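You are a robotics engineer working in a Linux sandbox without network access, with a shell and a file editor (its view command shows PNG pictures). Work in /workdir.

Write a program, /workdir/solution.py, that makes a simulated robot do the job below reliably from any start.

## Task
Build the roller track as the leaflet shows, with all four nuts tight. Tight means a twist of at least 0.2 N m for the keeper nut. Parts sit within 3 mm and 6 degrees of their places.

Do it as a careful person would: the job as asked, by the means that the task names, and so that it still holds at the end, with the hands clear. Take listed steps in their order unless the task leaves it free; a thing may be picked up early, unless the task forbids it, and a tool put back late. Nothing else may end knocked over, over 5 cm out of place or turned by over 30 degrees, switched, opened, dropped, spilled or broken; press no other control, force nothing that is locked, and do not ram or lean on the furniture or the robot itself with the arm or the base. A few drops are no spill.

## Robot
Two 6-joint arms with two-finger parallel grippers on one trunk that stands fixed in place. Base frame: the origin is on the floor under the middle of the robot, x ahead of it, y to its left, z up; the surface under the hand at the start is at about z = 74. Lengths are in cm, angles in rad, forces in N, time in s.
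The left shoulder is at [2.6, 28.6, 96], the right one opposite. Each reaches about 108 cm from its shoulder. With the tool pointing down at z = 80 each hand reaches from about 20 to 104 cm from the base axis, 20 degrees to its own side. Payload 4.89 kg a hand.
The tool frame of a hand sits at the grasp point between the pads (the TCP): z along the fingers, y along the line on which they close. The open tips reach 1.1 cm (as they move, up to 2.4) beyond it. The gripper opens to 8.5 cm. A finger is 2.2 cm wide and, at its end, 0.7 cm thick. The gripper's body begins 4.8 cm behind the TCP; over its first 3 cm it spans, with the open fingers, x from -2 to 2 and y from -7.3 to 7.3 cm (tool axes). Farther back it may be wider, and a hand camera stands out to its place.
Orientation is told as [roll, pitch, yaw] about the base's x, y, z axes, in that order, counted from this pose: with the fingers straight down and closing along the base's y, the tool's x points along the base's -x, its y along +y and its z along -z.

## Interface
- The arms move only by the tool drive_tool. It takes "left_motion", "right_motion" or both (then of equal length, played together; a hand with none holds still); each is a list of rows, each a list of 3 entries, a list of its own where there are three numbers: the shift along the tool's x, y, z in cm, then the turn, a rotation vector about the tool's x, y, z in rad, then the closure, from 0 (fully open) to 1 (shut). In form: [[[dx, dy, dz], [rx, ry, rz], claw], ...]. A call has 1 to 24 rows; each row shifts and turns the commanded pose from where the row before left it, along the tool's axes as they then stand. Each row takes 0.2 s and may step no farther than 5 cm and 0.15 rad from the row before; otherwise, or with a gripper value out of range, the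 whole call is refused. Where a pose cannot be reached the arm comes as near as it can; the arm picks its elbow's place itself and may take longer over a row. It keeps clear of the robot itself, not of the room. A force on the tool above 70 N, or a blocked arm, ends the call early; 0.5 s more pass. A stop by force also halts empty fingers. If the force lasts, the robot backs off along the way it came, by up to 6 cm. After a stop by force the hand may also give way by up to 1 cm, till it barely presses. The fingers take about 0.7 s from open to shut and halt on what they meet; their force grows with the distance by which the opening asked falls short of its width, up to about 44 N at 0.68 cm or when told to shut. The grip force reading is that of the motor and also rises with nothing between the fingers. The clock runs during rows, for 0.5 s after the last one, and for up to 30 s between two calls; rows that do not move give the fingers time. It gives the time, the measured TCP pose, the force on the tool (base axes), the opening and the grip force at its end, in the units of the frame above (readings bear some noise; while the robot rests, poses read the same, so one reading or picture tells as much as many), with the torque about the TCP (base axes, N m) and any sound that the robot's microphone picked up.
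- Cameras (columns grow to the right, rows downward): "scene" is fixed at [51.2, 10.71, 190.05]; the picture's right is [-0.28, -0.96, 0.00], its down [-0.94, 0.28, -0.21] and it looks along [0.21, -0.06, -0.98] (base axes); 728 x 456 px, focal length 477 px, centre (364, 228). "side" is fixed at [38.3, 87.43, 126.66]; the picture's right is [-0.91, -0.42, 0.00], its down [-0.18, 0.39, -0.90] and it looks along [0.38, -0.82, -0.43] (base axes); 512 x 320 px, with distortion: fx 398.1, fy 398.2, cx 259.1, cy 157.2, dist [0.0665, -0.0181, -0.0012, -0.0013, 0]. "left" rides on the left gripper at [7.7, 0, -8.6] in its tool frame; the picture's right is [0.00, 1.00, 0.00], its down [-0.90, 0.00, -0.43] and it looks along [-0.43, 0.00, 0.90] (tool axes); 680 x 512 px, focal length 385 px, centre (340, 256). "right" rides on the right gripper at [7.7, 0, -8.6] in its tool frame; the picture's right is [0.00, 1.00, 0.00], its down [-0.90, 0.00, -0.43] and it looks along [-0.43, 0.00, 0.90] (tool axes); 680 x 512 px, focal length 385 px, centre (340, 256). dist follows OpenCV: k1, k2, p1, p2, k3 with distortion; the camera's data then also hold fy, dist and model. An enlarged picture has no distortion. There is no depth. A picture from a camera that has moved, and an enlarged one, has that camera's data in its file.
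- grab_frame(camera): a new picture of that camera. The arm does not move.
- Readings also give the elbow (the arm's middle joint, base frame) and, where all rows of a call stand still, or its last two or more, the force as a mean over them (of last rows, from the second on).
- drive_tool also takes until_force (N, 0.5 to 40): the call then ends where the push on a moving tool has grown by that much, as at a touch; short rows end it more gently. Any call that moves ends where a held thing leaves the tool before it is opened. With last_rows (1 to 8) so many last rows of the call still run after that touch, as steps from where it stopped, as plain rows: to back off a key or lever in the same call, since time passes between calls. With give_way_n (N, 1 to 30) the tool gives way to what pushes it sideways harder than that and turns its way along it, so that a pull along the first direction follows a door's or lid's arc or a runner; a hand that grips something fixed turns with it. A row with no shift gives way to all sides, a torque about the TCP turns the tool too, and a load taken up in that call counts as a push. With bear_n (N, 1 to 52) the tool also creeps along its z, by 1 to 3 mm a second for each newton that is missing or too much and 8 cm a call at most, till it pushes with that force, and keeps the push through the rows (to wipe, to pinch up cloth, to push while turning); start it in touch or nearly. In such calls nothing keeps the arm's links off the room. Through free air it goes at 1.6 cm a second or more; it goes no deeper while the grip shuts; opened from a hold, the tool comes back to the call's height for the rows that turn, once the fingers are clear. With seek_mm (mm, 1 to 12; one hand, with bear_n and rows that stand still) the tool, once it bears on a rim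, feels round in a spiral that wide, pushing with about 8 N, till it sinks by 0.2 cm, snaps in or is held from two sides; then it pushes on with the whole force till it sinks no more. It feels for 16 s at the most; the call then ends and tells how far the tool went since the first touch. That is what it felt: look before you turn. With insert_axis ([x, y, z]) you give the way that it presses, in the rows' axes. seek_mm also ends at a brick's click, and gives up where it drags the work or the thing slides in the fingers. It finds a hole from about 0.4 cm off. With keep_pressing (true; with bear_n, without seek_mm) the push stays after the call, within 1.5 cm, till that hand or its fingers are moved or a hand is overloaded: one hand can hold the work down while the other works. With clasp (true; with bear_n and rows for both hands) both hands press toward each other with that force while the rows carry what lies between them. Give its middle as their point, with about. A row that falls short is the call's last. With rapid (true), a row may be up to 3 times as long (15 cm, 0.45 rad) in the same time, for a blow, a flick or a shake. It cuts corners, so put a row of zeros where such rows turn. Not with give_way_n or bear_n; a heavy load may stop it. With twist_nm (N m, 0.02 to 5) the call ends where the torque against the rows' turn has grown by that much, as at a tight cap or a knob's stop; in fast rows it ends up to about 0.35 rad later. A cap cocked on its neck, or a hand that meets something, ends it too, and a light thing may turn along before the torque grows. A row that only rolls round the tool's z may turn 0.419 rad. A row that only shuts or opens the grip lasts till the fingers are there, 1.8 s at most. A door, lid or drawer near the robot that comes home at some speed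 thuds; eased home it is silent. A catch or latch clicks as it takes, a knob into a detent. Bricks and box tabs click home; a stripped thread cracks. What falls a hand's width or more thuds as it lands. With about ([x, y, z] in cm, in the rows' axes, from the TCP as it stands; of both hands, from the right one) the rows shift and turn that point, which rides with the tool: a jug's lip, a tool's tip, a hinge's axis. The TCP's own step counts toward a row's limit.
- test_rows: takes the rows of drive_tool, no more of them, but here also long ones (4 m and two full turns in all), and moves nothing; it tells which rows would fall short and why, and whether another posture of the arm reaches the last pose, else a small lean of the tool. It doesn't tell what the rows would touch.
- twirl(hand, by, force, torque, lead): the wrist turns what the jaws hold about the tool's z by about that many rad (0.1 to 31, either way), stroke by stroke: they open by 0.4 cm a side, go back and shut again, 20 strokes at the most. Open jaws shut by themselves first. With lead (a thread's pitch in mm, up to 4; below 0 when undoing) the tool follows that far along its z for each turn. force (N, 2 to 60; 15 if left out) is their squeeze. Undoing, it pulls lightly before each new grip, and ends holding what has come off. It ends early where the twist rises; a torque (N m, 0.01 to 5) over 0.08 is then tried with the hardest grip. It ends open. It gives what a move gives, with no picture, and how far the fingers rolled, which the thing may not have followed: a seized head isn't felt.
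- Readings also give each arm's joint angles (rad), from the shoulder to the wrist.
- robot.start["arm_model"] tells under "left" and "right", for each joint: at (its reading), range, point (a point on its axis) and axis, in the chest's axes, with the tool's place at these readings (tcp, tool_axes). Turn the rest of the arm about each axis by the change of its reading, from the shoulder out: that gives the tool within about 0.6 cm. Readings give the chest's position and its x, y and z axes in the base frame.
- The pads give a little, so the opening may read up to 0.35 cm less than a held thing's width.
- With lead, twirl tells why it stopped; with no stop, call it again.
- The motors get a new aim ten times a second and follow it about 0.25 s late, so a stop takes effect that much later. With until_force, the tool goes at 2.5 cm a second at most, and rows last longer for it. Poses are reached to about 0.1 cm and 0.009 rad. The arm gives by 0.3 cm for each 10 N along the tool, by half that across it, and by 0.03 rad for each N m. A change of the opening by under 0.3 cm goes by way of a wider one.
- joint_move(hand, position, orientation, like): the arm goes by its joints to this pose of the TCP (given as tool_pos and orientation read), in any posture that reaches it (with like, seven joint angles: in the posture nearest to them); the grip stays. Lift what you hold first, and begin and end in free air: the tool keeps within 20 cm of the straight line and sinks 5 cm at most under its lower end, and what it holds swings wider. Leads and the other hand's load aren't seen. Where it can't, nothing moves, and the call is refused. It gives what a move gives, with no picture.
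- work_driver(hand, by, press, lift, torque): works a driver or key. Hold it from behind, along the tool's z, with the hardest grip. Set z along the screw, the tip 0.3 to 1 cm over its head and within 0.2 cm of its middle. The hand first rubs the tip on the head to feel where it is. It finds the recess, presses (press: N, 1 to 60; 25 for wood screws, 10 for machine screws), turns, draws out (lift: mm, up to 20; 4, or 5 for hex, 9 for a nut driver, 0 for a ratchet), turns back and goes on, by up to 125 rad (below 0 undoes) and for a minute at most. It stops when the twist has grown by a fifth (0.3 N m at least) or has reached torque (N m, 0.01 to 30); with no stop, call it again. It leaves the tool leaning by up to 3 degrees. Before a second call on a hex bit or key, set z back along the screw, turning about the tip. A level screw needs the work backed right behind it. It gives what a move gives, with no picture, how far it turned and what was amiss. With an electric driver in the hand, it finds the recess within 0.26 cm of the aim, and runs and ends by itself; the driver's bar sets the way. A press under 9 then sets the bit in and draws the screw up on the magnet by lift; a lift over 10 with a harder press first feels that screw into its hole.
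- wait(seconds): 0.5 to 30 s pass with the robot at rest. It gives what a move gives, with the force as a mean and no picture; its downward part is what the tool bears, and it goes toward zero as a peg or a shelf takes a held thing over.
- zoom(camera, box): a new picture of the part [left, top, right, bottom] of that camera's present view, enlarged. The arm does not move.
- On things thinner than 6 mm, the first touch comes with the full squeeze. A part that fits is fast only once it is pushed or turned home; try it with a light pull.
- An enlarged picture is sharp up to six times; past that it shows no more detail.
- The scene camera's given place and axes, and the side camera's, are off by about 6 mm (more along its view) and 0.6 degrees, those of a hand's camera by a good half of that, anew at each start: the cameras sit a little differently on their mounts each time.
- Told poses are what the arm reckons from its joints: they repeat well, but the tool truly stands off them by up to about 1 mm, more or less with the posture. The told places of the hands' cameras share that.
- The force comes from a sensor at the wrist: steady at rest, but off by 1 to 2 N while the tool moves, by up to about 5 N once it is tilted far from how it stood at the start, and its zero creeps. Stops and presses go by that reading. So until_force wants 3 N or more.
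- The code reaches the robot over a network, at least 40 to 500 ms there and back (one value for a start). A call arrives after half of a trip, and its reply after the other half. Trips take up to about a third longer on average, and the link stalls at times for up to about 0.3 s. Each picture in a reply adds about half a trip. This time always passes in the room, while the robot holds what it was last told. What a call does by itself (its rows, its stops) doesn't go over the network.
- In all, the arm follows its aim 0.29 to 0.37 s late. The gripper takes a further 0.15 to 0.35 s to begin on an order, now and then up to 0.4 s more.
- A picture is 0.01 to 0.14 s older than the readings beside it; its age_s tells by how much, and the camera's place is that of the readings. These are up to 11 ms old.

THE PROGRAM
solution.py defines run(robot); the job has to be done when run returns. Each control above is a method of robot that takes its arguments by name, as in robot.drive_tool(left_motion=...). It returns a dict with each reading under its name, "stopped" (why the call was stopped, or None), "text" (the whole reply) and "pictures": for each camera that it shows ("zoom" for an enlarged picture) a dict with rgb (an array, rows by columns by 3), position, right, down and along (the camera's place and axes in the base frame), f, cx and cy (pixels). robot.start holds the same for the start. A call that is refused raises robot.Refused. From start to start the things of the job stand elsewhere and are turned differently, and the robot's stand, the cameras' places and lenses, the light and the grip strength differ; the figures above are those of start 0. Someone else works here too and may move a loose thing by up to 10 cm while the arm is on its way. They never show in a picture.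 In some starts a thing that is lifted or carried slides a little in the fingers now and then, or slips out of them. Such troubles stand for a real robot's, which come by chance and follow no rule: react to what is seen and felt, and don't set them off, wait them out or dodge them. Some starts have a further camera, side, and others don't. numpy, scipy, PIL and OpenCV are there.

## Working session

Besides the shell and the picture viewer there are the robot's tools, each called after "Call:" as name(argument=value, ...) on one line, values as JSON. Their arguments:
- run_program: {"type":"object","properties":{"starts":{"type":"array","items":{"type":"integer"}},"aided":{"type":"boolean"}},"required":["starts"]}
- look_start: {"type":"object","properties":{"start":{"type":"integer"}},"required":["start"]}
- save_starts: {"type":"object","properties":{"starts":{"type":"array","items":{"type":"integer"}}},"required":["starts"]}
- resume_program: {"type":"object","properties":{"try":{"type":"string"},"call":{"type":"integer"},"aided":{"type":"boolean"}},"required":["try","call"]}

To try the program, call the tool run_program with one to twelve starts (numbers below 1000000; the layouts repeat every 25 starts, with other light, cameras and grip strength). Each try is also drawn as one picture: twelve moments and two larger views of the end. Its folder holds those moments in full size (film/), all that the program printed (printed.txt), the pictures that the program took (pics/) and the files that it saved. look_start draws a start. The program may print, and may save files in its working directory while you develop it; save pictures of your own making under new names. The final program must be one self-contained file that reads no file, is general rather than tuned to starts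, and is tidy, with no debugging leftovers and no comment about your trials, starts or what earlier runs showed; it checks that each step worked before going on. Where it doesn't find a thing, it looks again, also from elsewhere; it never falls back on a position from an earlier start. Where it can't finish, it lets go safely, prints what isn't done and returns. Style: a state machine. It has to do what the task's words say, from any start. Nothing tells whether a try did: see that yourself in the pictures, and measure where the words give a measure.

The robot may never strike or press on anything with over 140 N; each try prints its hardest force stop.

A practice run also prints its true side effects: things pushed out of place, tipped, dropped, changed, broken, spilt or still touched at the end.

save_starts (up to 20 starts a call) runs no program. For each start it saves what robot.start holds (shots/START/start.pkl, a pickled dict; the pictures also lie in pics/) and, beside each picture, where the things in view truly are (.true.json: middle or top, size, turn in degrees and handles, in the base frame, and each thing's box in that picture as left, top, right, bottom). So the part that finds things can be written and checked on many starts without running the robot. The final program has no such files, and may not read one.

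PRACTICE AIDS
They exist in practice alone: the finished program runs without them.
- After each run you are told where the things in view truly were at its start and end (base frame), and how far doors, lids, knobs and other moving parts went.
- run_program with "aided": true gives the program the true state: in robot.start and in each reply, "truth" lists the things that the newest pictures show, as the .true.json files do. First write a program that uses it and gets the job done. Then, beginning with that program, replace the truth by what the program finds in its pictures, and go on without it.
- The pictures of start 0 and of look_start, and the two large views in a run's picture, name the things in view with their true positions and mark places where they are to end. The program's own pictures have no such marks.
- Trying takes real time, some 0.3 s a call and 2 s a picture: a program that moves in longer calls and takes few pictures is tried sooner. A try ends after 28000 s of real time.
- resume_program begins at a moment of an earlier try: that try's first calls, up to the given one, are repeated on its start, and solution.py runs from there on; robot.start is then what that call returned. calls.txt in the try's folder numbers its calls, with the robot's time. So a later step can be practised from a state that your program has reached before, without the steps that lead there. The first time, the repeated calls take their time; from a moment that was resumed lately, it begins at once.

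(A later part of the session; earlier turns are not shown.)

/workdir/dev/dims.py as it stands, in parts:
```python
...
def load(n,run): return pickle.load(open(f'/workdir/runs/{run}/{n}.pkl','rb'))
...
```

View /tmp/ends025.png

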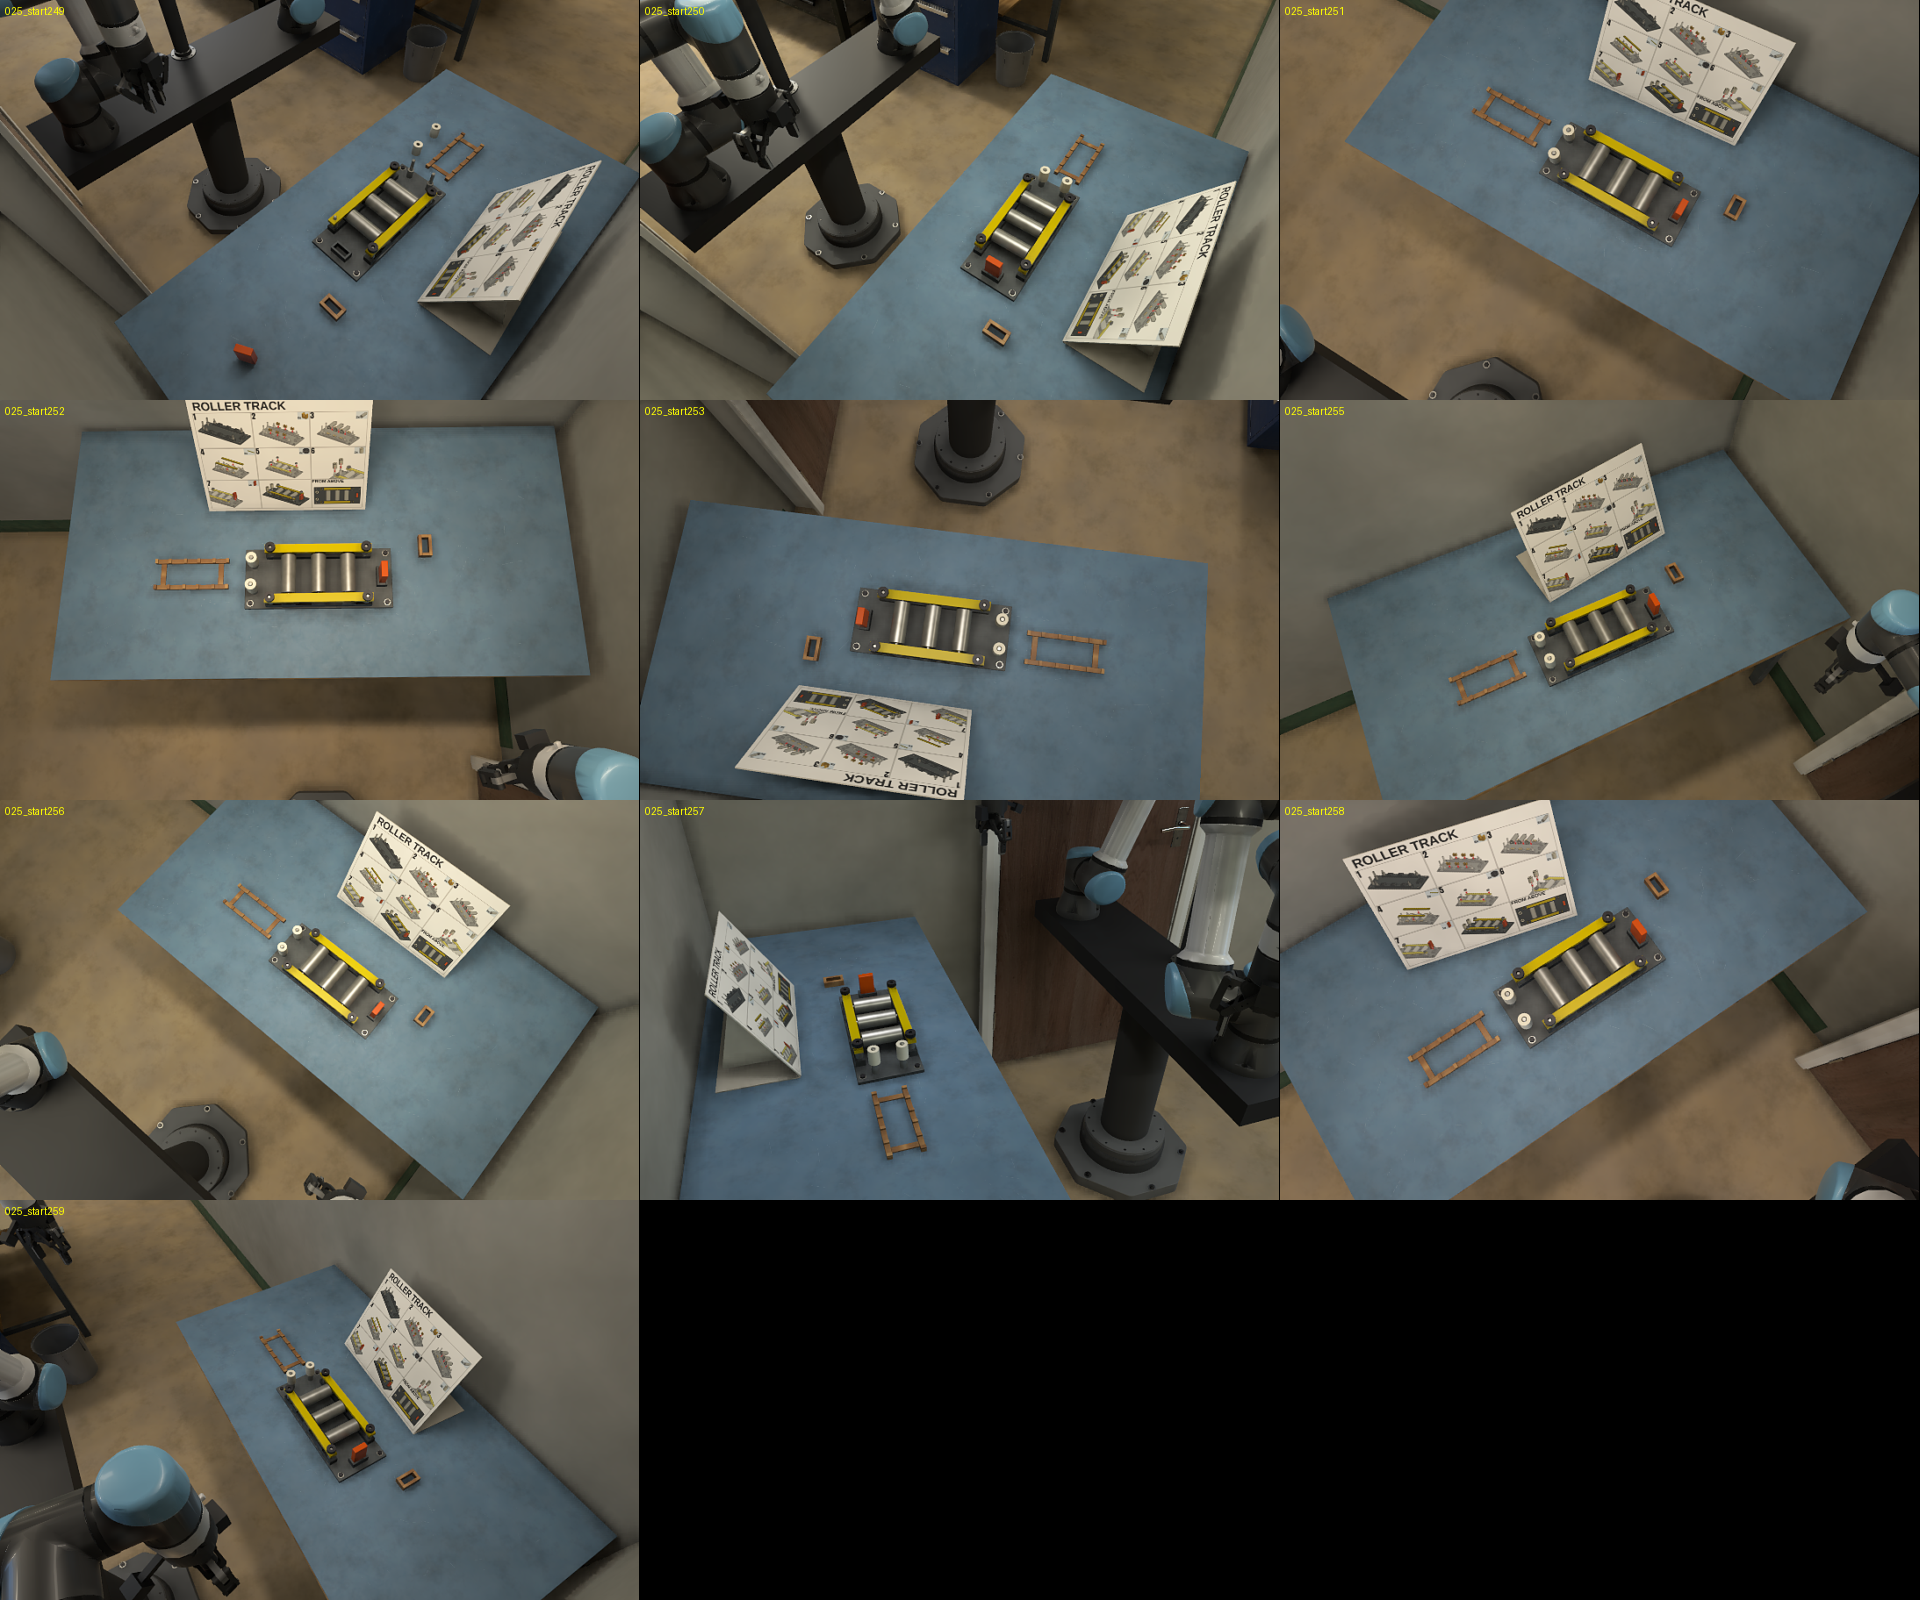

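View /workdir/runs/025_start249/film.png

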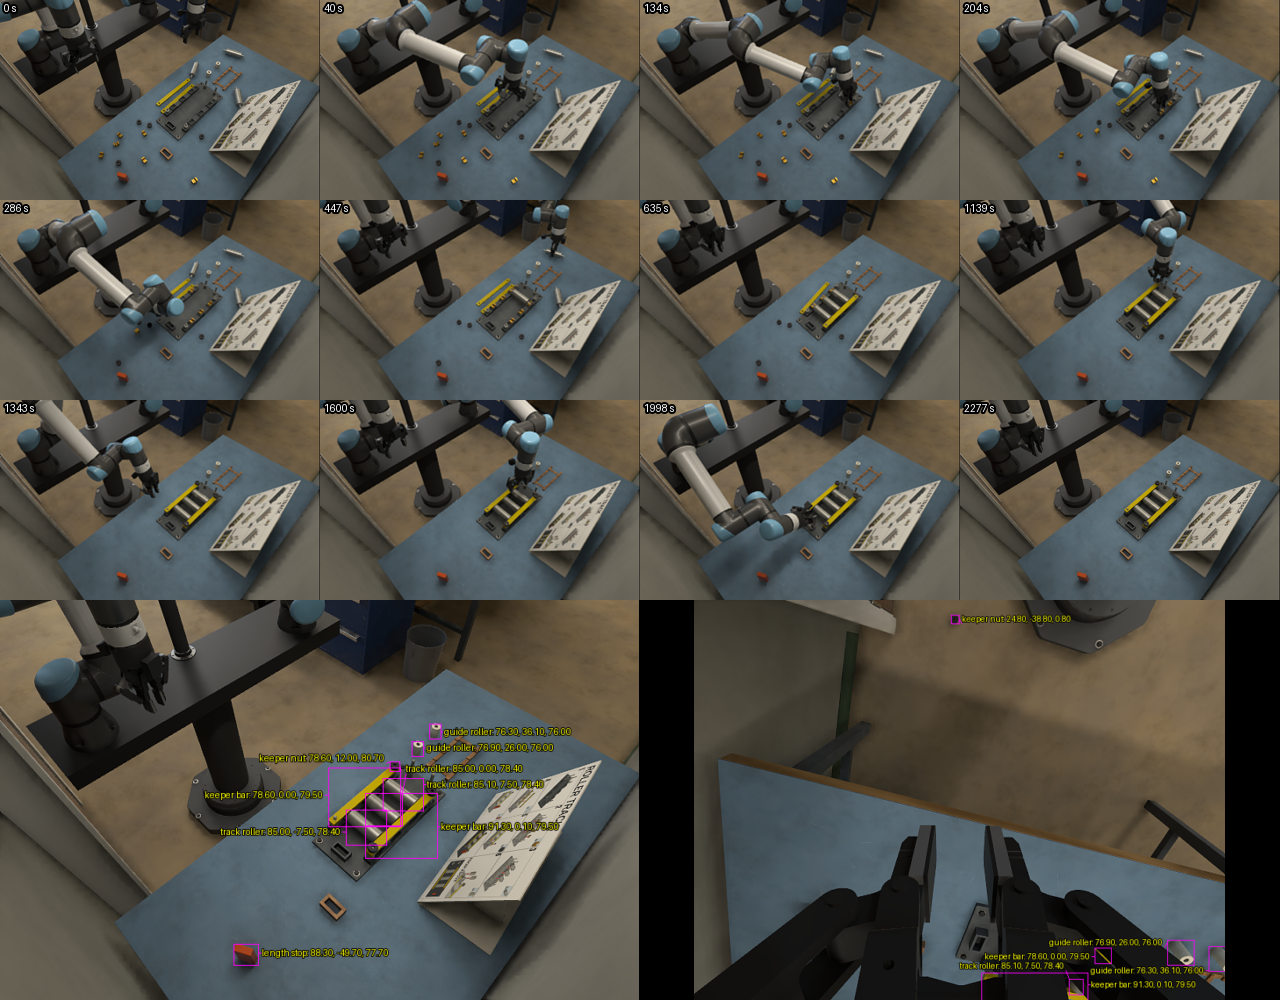

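```bash
cd /workdir; sed -n '408,430p' runs/025_start249/calls.txt; python - <<'E'
from PIL import Image, ImageDraw
import glob,json,os
calls=[l.split() for l in open('runs/025_start249/calls.txt') if 'grab_frame' in l]
pics=sorted(glob.glob('runs/025_start249/pics/*.png'),key=lambda f:int(os.path.basename(f).split('_')[0]))
print(len(calls),len(pics))
pics=pics[len(pics)-len(calls):] if len(pics)>=len(calls) else pics
js=[f for f in pics]
print(open(pics[-1].replace('.png','.json')).read()[:400])
E
ls runs/025_start249/pics | grep png | sort -n | sed -n '1,400p' | tr '\n' ' ' | cut -c1-3500
```

```text
408 1314.0 s drive_tool
409 1315.5 s drive_tool
410 1315.6 s grab_frame
411 1320.8 s drive_tool
412 1325.0 s drive_tool
413 1325.1 s grab_frame
414 1329.7 s drive_tool
415 1331.7 s drive_tool
416 1335.4 s drive_tool
417 1335.5 s grab_frame
418 1337.7 s drive_tool
419 1338.7 s drive_tool
420 1340.3 s drive_tool
421 1341.7 s drive_tool
422 1343.5 s drive_tool
423 1346.9 s drive_tool
424 1347.0 s grab_frame
425 1350.7 s drive_tool
426 1350.8 s grab_frame
427 1354.5 s drive_tool
428 1354.6 s grab_frame
429 1374.4 s drive_tool
430 1374.5 s grab_frame
233 237
{"position": [88.04, 17.65, 102.09], "right": [1.0, -0.0011, 0.0014], "down": [-0.0018, -0.8131, 0.5821], "along": [0.0005, -0.5821, -0.8131], "f": 385.2, "cx": 340.0, "cy": 256.0, "age_s": 0.038}
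000_left.png 000_right.png 000_scene.png 000_side.png 004_right.png 007_right.png 009_right.png 012_right.png 014_right.png 017_right.png 019_right.png 022_right.png 024_right.png 027_right.png 031_left.png 033_left.png 036_left.png 038_left.png 042_left.png 045_left.png 047_left.png 051_right.png 056_right.png 059_right.png 070_right.png 073_right.png 086_right.png 088_right.png 090_right.png 094_right.png 099_right.png 101_right.png 111_right.png 113_right.png 118_right.png 120_right.png 129_right.png 131_right.png 137_right.png 140_right.png 146_right.png 150_right.png 156_right.png 162_right.png 164_right.png 169_right.png 171_right.png 181_right.png 183_right.png 193_right.png 195_right.png 197_right.png 201_right.png 205_right.png 211_right.png 214_right.png 218_right.png 220_right.png 228_right.png 230_right.png 232_right.png 235_left.png 240_left.png 242_left.png 251_left.png 253_left.png 259_left.png 261_left.png 266_left.png 268_left.png 274_left.png 276_left.png 283_left.png 285_left.png 287_left.png 291_right.png 302_right.png 304_right.png 307_right.png 309_right.png 311_right.png 313_right.png 317_right.png 319_right.png 329_right.png 333_left.png 342_left.png 344_left.png 346_left.png 350_right.png 355_right.png 357_right.png 366_right.png 368_right.png 371_right.png 375_left.png 379_left.png 381_left.png 394_left.png 397_right.png 408_right.png 410_right.png 412_right.png 414_right.png 416_right.png 418_right.png 422_right.png 424_right.png 438_right.png 441_left.png 446_left.png 448_left.png 460_left.png 463_right.png 467_right.png 475_right.png 477_right.png 479_right.png 481_right.png 483_right.png 486_right.png 488_right.png 490_right.png 492_right.png 494_right.png 497_left.png 499_left.png 501_left.png 503_left.png 505_left.png 510_right.png 512_right.png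 514_right.png 516_right.png 518_right.png 520_right.png 522_right.png 524_right.png 527_left.png 530_right.png 534_left.png 536_left.png 538_left.png 540_left.png 543_left.png 547_right.png 549_right.png 551_right.png 553_right.png 555_right.png 557_right.png 559_right.png 561_right.png 563_right.png 565_right.png 569_left.png 571_left.png 573_left.png 575_left.png 577_left.png 580_right.png 582_right.png 584_right.png 586_right.png 588_right.png 590_right.png 592_right.png 594_right.png 597_left.png 601_right.png 605_left.png 607_left.png 609_left.png 611_left.png 613_left.png 617_right.png 625_right.png 627_right.png 630_right.png 633_right.png 640_right.png 642_right.png 644_right.png 646_right.png 648_right.png 650_right.png 654_right.png 656_right.png 658_right.png 661_right.png 663_right.png 665_right.png 667_right.png 669_right.png 672_left.png 675_right.png 679_left.png 681_left.png 683_left.png 685_left.png 687_left.png 691_right.png 697_right.png 699_right.png 701_right.png 703_right.png 705_right.png 707_right.png 709_right.png 711_right.png 714_left.png 717_right.png 721_left.png 723_left.png 725_left.png 727_left.png 729_left.png 734_right.png 736_right.png 738_right.png 740_right.png 742_right.png 744_right.png 746_right.png 749_left.png 751_left.png 753_left.png 755_left.png 757_left.png 759_left.png 762_right.png 764_right.png 767_left.png 769_left.png 779_left.png 781_left.png 783_left.png 
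```

```bash
cd /workdir; python - <<'E'
from PIL import Image, ImageDraw
import json
ns=['463_right','467_right','475_right','477_right','479_right','481_right']
W=Image.new('RGB',(680*3,512*2))
for i,n in enumerate(ns):
    im=Image.open(f'runs/025_start249/pics/{n}.png').convert('RGB'); j=json.load(open(f'runs/025_start249/pics/{n}.json'))
    print(n,j['position'],j['along'])
    ImageDraw.Draw(im).text((5,5),n,fill='yellow'); W.paste(im,(680*(i%3),512*(i//3)))
W.save('/tmp/slip249.png')
E
grep -n "def edge_gap" -A10 src/f_world.py; grep -n "TABLE_TOP\b" src/b_models.py; grep -n "def skim" -A22 src/f_world.py; grep -n "^NUT\b" -A6 src/b_models.py
```

```text
463_right [88.95, -12.07, 91.09] [0.7189, 0.1861, -0.6697]
467_right [59.12, -14.92, 88.07] [0.7193, 0.186, -0.6694]
475_right [69.99, -21.72, 103.41] [0.0019, 0.4332, -0.9013]
477_right [55.92, -11.97, 101.25] [0.5831, -0.0014, -0.8123]
479_right [70.11, -2.4, 103.43] [-0.0006, -0.428, -0.9038]
481_right [85.03, -0.73, 98.87] [0.0023, -0.2365, -0.9717]
49:    def edge_gap(self, points):
50-        """How far points are inside the table's edge."""
51-        flat = apply(self.back, points)[..., :2]
52-        return np.minimum(flat - TABLE_TOP[0], TABLE_TOP[1] - flat).min(-1)
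53-
54-    def wall_gap(self, points):
55-        """For each set of points, how near it comes to the room's walls."""
56-        flat = (points @ self.back[:2, :3].T + self.back[:2, 3])[..., None, :]
57-        return norm(flat - np.clip(flat, ROOM[:, 0], ROOM[:, 1])).min((-1, -2))
58-
59-    def grade(self, points, above=0.07):
58:TABLE_TOP = np.array([(-25.5, -66.5), (44, 66.5)])
146:def skim(world, relief, poses, points, load):
147-    """A way for a load that is no higher than it has to be, least of all by the table's edge: a fall stays short."""
148-    gap = 1.3 + 0.06 * np.ptp(load, axis=0).max()
149-    spare = []
150-    for A, B in zip([poses[0], *poses], [*poses, poses[-1]]):
151-        steps = np.array([A, *line(A, B, 1.0)])
152-        swept = apply(steps, points)
153-        floor = np.clip(0.3 * relief.edge_gap(apply(steps, load)).min(), 1.5, 4.6)
154-        over_things = min(relief.headroom(swept + 1.3 * aside, 2).min() for aside in (X, -X, Y, -Y))
155-        spare.append(max(min(over_things - gap, world.height(swept).min() - floor), 0))
156-    spare, rows = np.minimum(spare[:-1], spare[1:]), np.arange(len(poses))
157-    return shifted(poses, -(spare + 2.0 * abs(rows - rows[:, None])).min(1)[:, None] * Z)
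158-
159-
160-def in_between(poses):
161-    return np.array([T for A, B in zip(poses, poses[1:]) for T in line(A, B, 1.5)])
162-
163-
164-def open_ways(world, arm, goal, points, load):
165-    """Ways across to above the goal that touch nothing, the most direct first."""
166-    relief = world.relief()
167-    ends = np.array([arm.aim, goal])
168-    start, end = shifted(ends, np.maximum(CRUISE - world.height(apply(ends, points)).min(1), 0)[:, None] * Z)
159:NUT = Kind("keeper nut", Shape([rod(0, 0, (-0.33, 0.76), 1.25), rod(0, 0, (-0.75, -0.33), 0.8)], 0.08,
160-                               [rod(0, 0, (-0.75, 0.76), 0.43)]),
161-           half=(1.3, 1.3, 0.75), axis=2, flips=[], ups=[Z, X, -Z],
162-           seats=[(s * 6.4, t * 12, 6.75) for s in SIDES for t in SIDES], entry=1.0,
163-           pinches=[Y, Z], depths=np.arange(-0.3, 0.5, 0.15), offsets=(-0.5, 0, 0.5))
164-WRONG_COLLAR = Shape([rod(0, 0, (0.33, 0.75), 0.8)], 0.08)  # where a nut that is the other way up has its collar
165-GUIDE = Kind("guide roller", Shape([rod(0, 0, (-1.95, 1.95), 1.4)], 0.1, [rod(0, 0, (-1.95, 1.95), 0.53)]),
```

View /tmp/slip249.png

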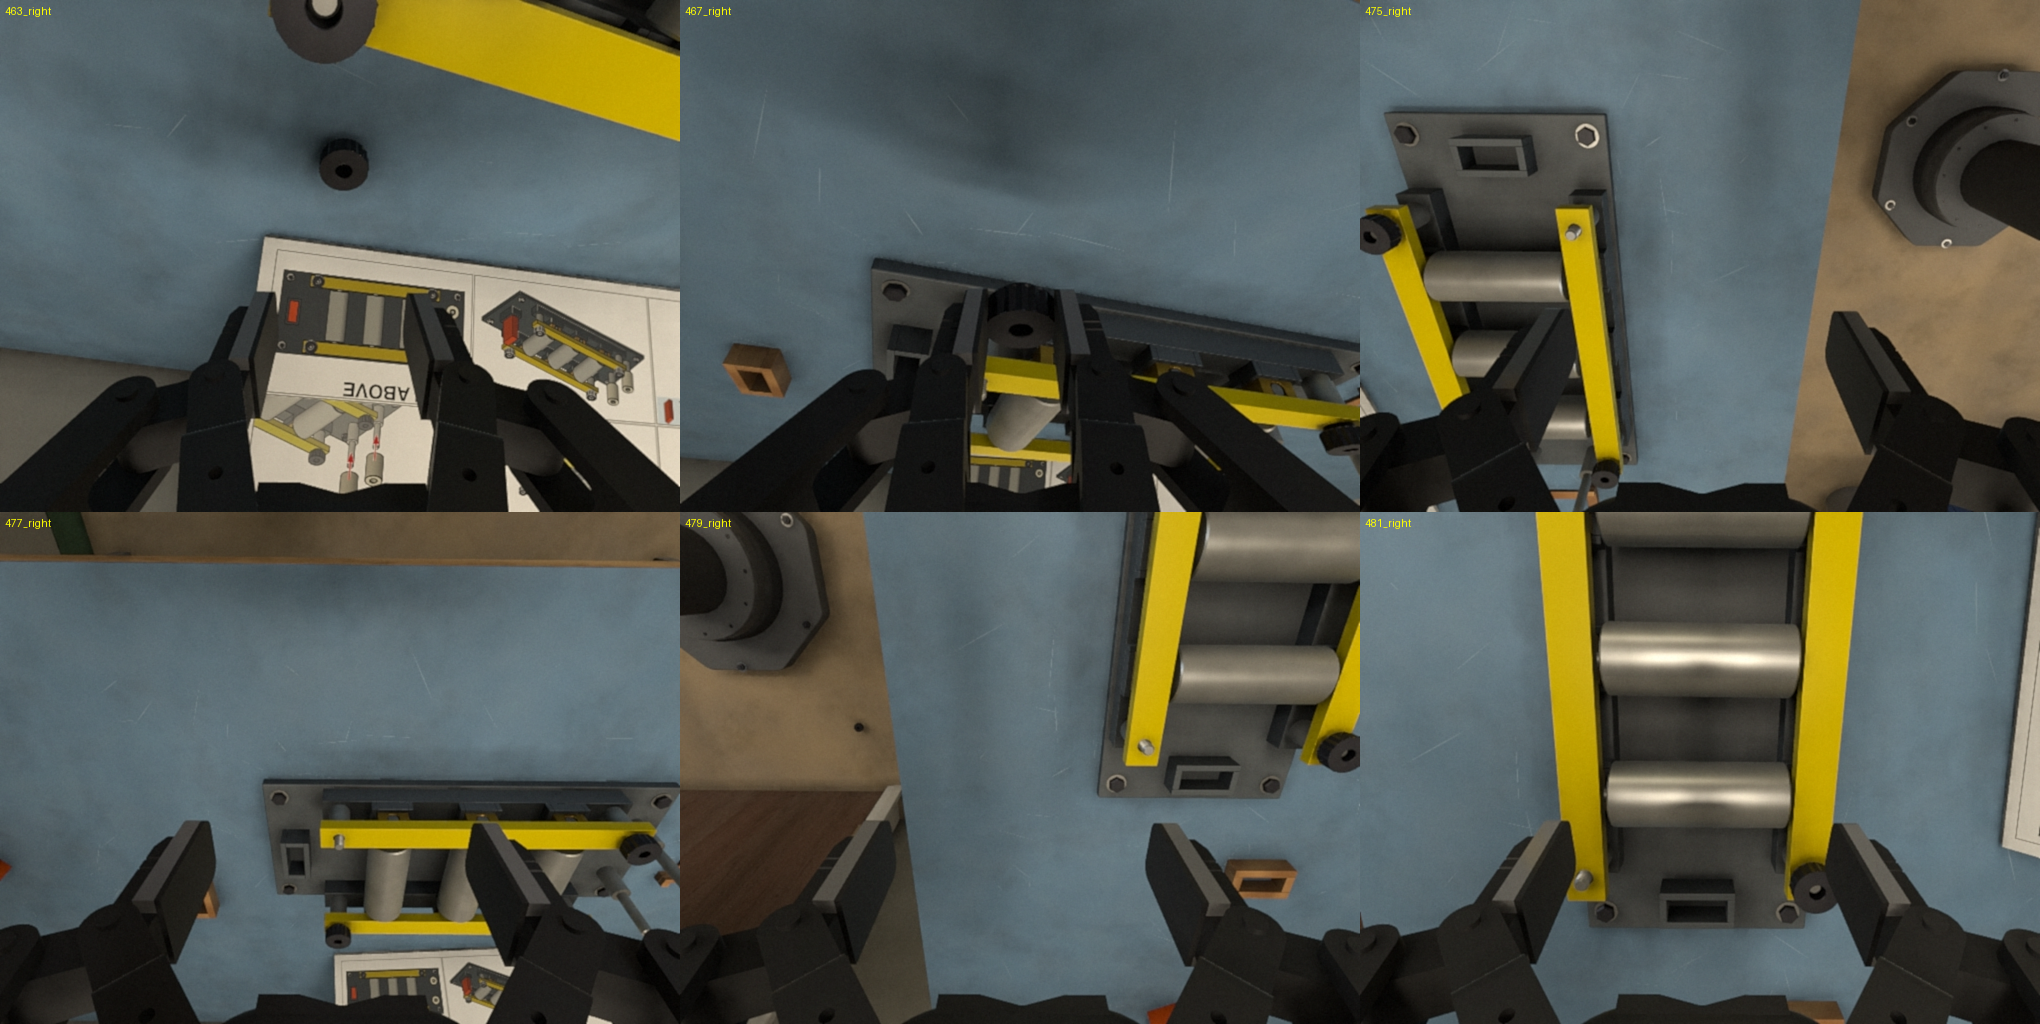

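```bash
cd /workdir; cmp solution.py runs/025_start259/solution.py && cmp solution.py runs/024_start238/solution.py && echo identical; for b in 024 025; do echo $b slips $(cat runs/${b}_*/printed.txt | grep -c slipped) missed $(cat runs/${b}_*/printed.txt | grep -c "fingers missed") notdone $(grep -l "Not done" runs/${b}_*/printed.txt | wc -l) nuts $(cat runs/${b}_*/printed.txt | grep -c "keeper nut in place") loose $(cat runs/${b}_*/printed.txt | grep -c "get tight"); done
```

```text
identical
024 slips 6 missed 4 notdone 0 nuts 40 loose 0
025 slips 14 missed 6 notdone 1 nuts 39 loose 0
```

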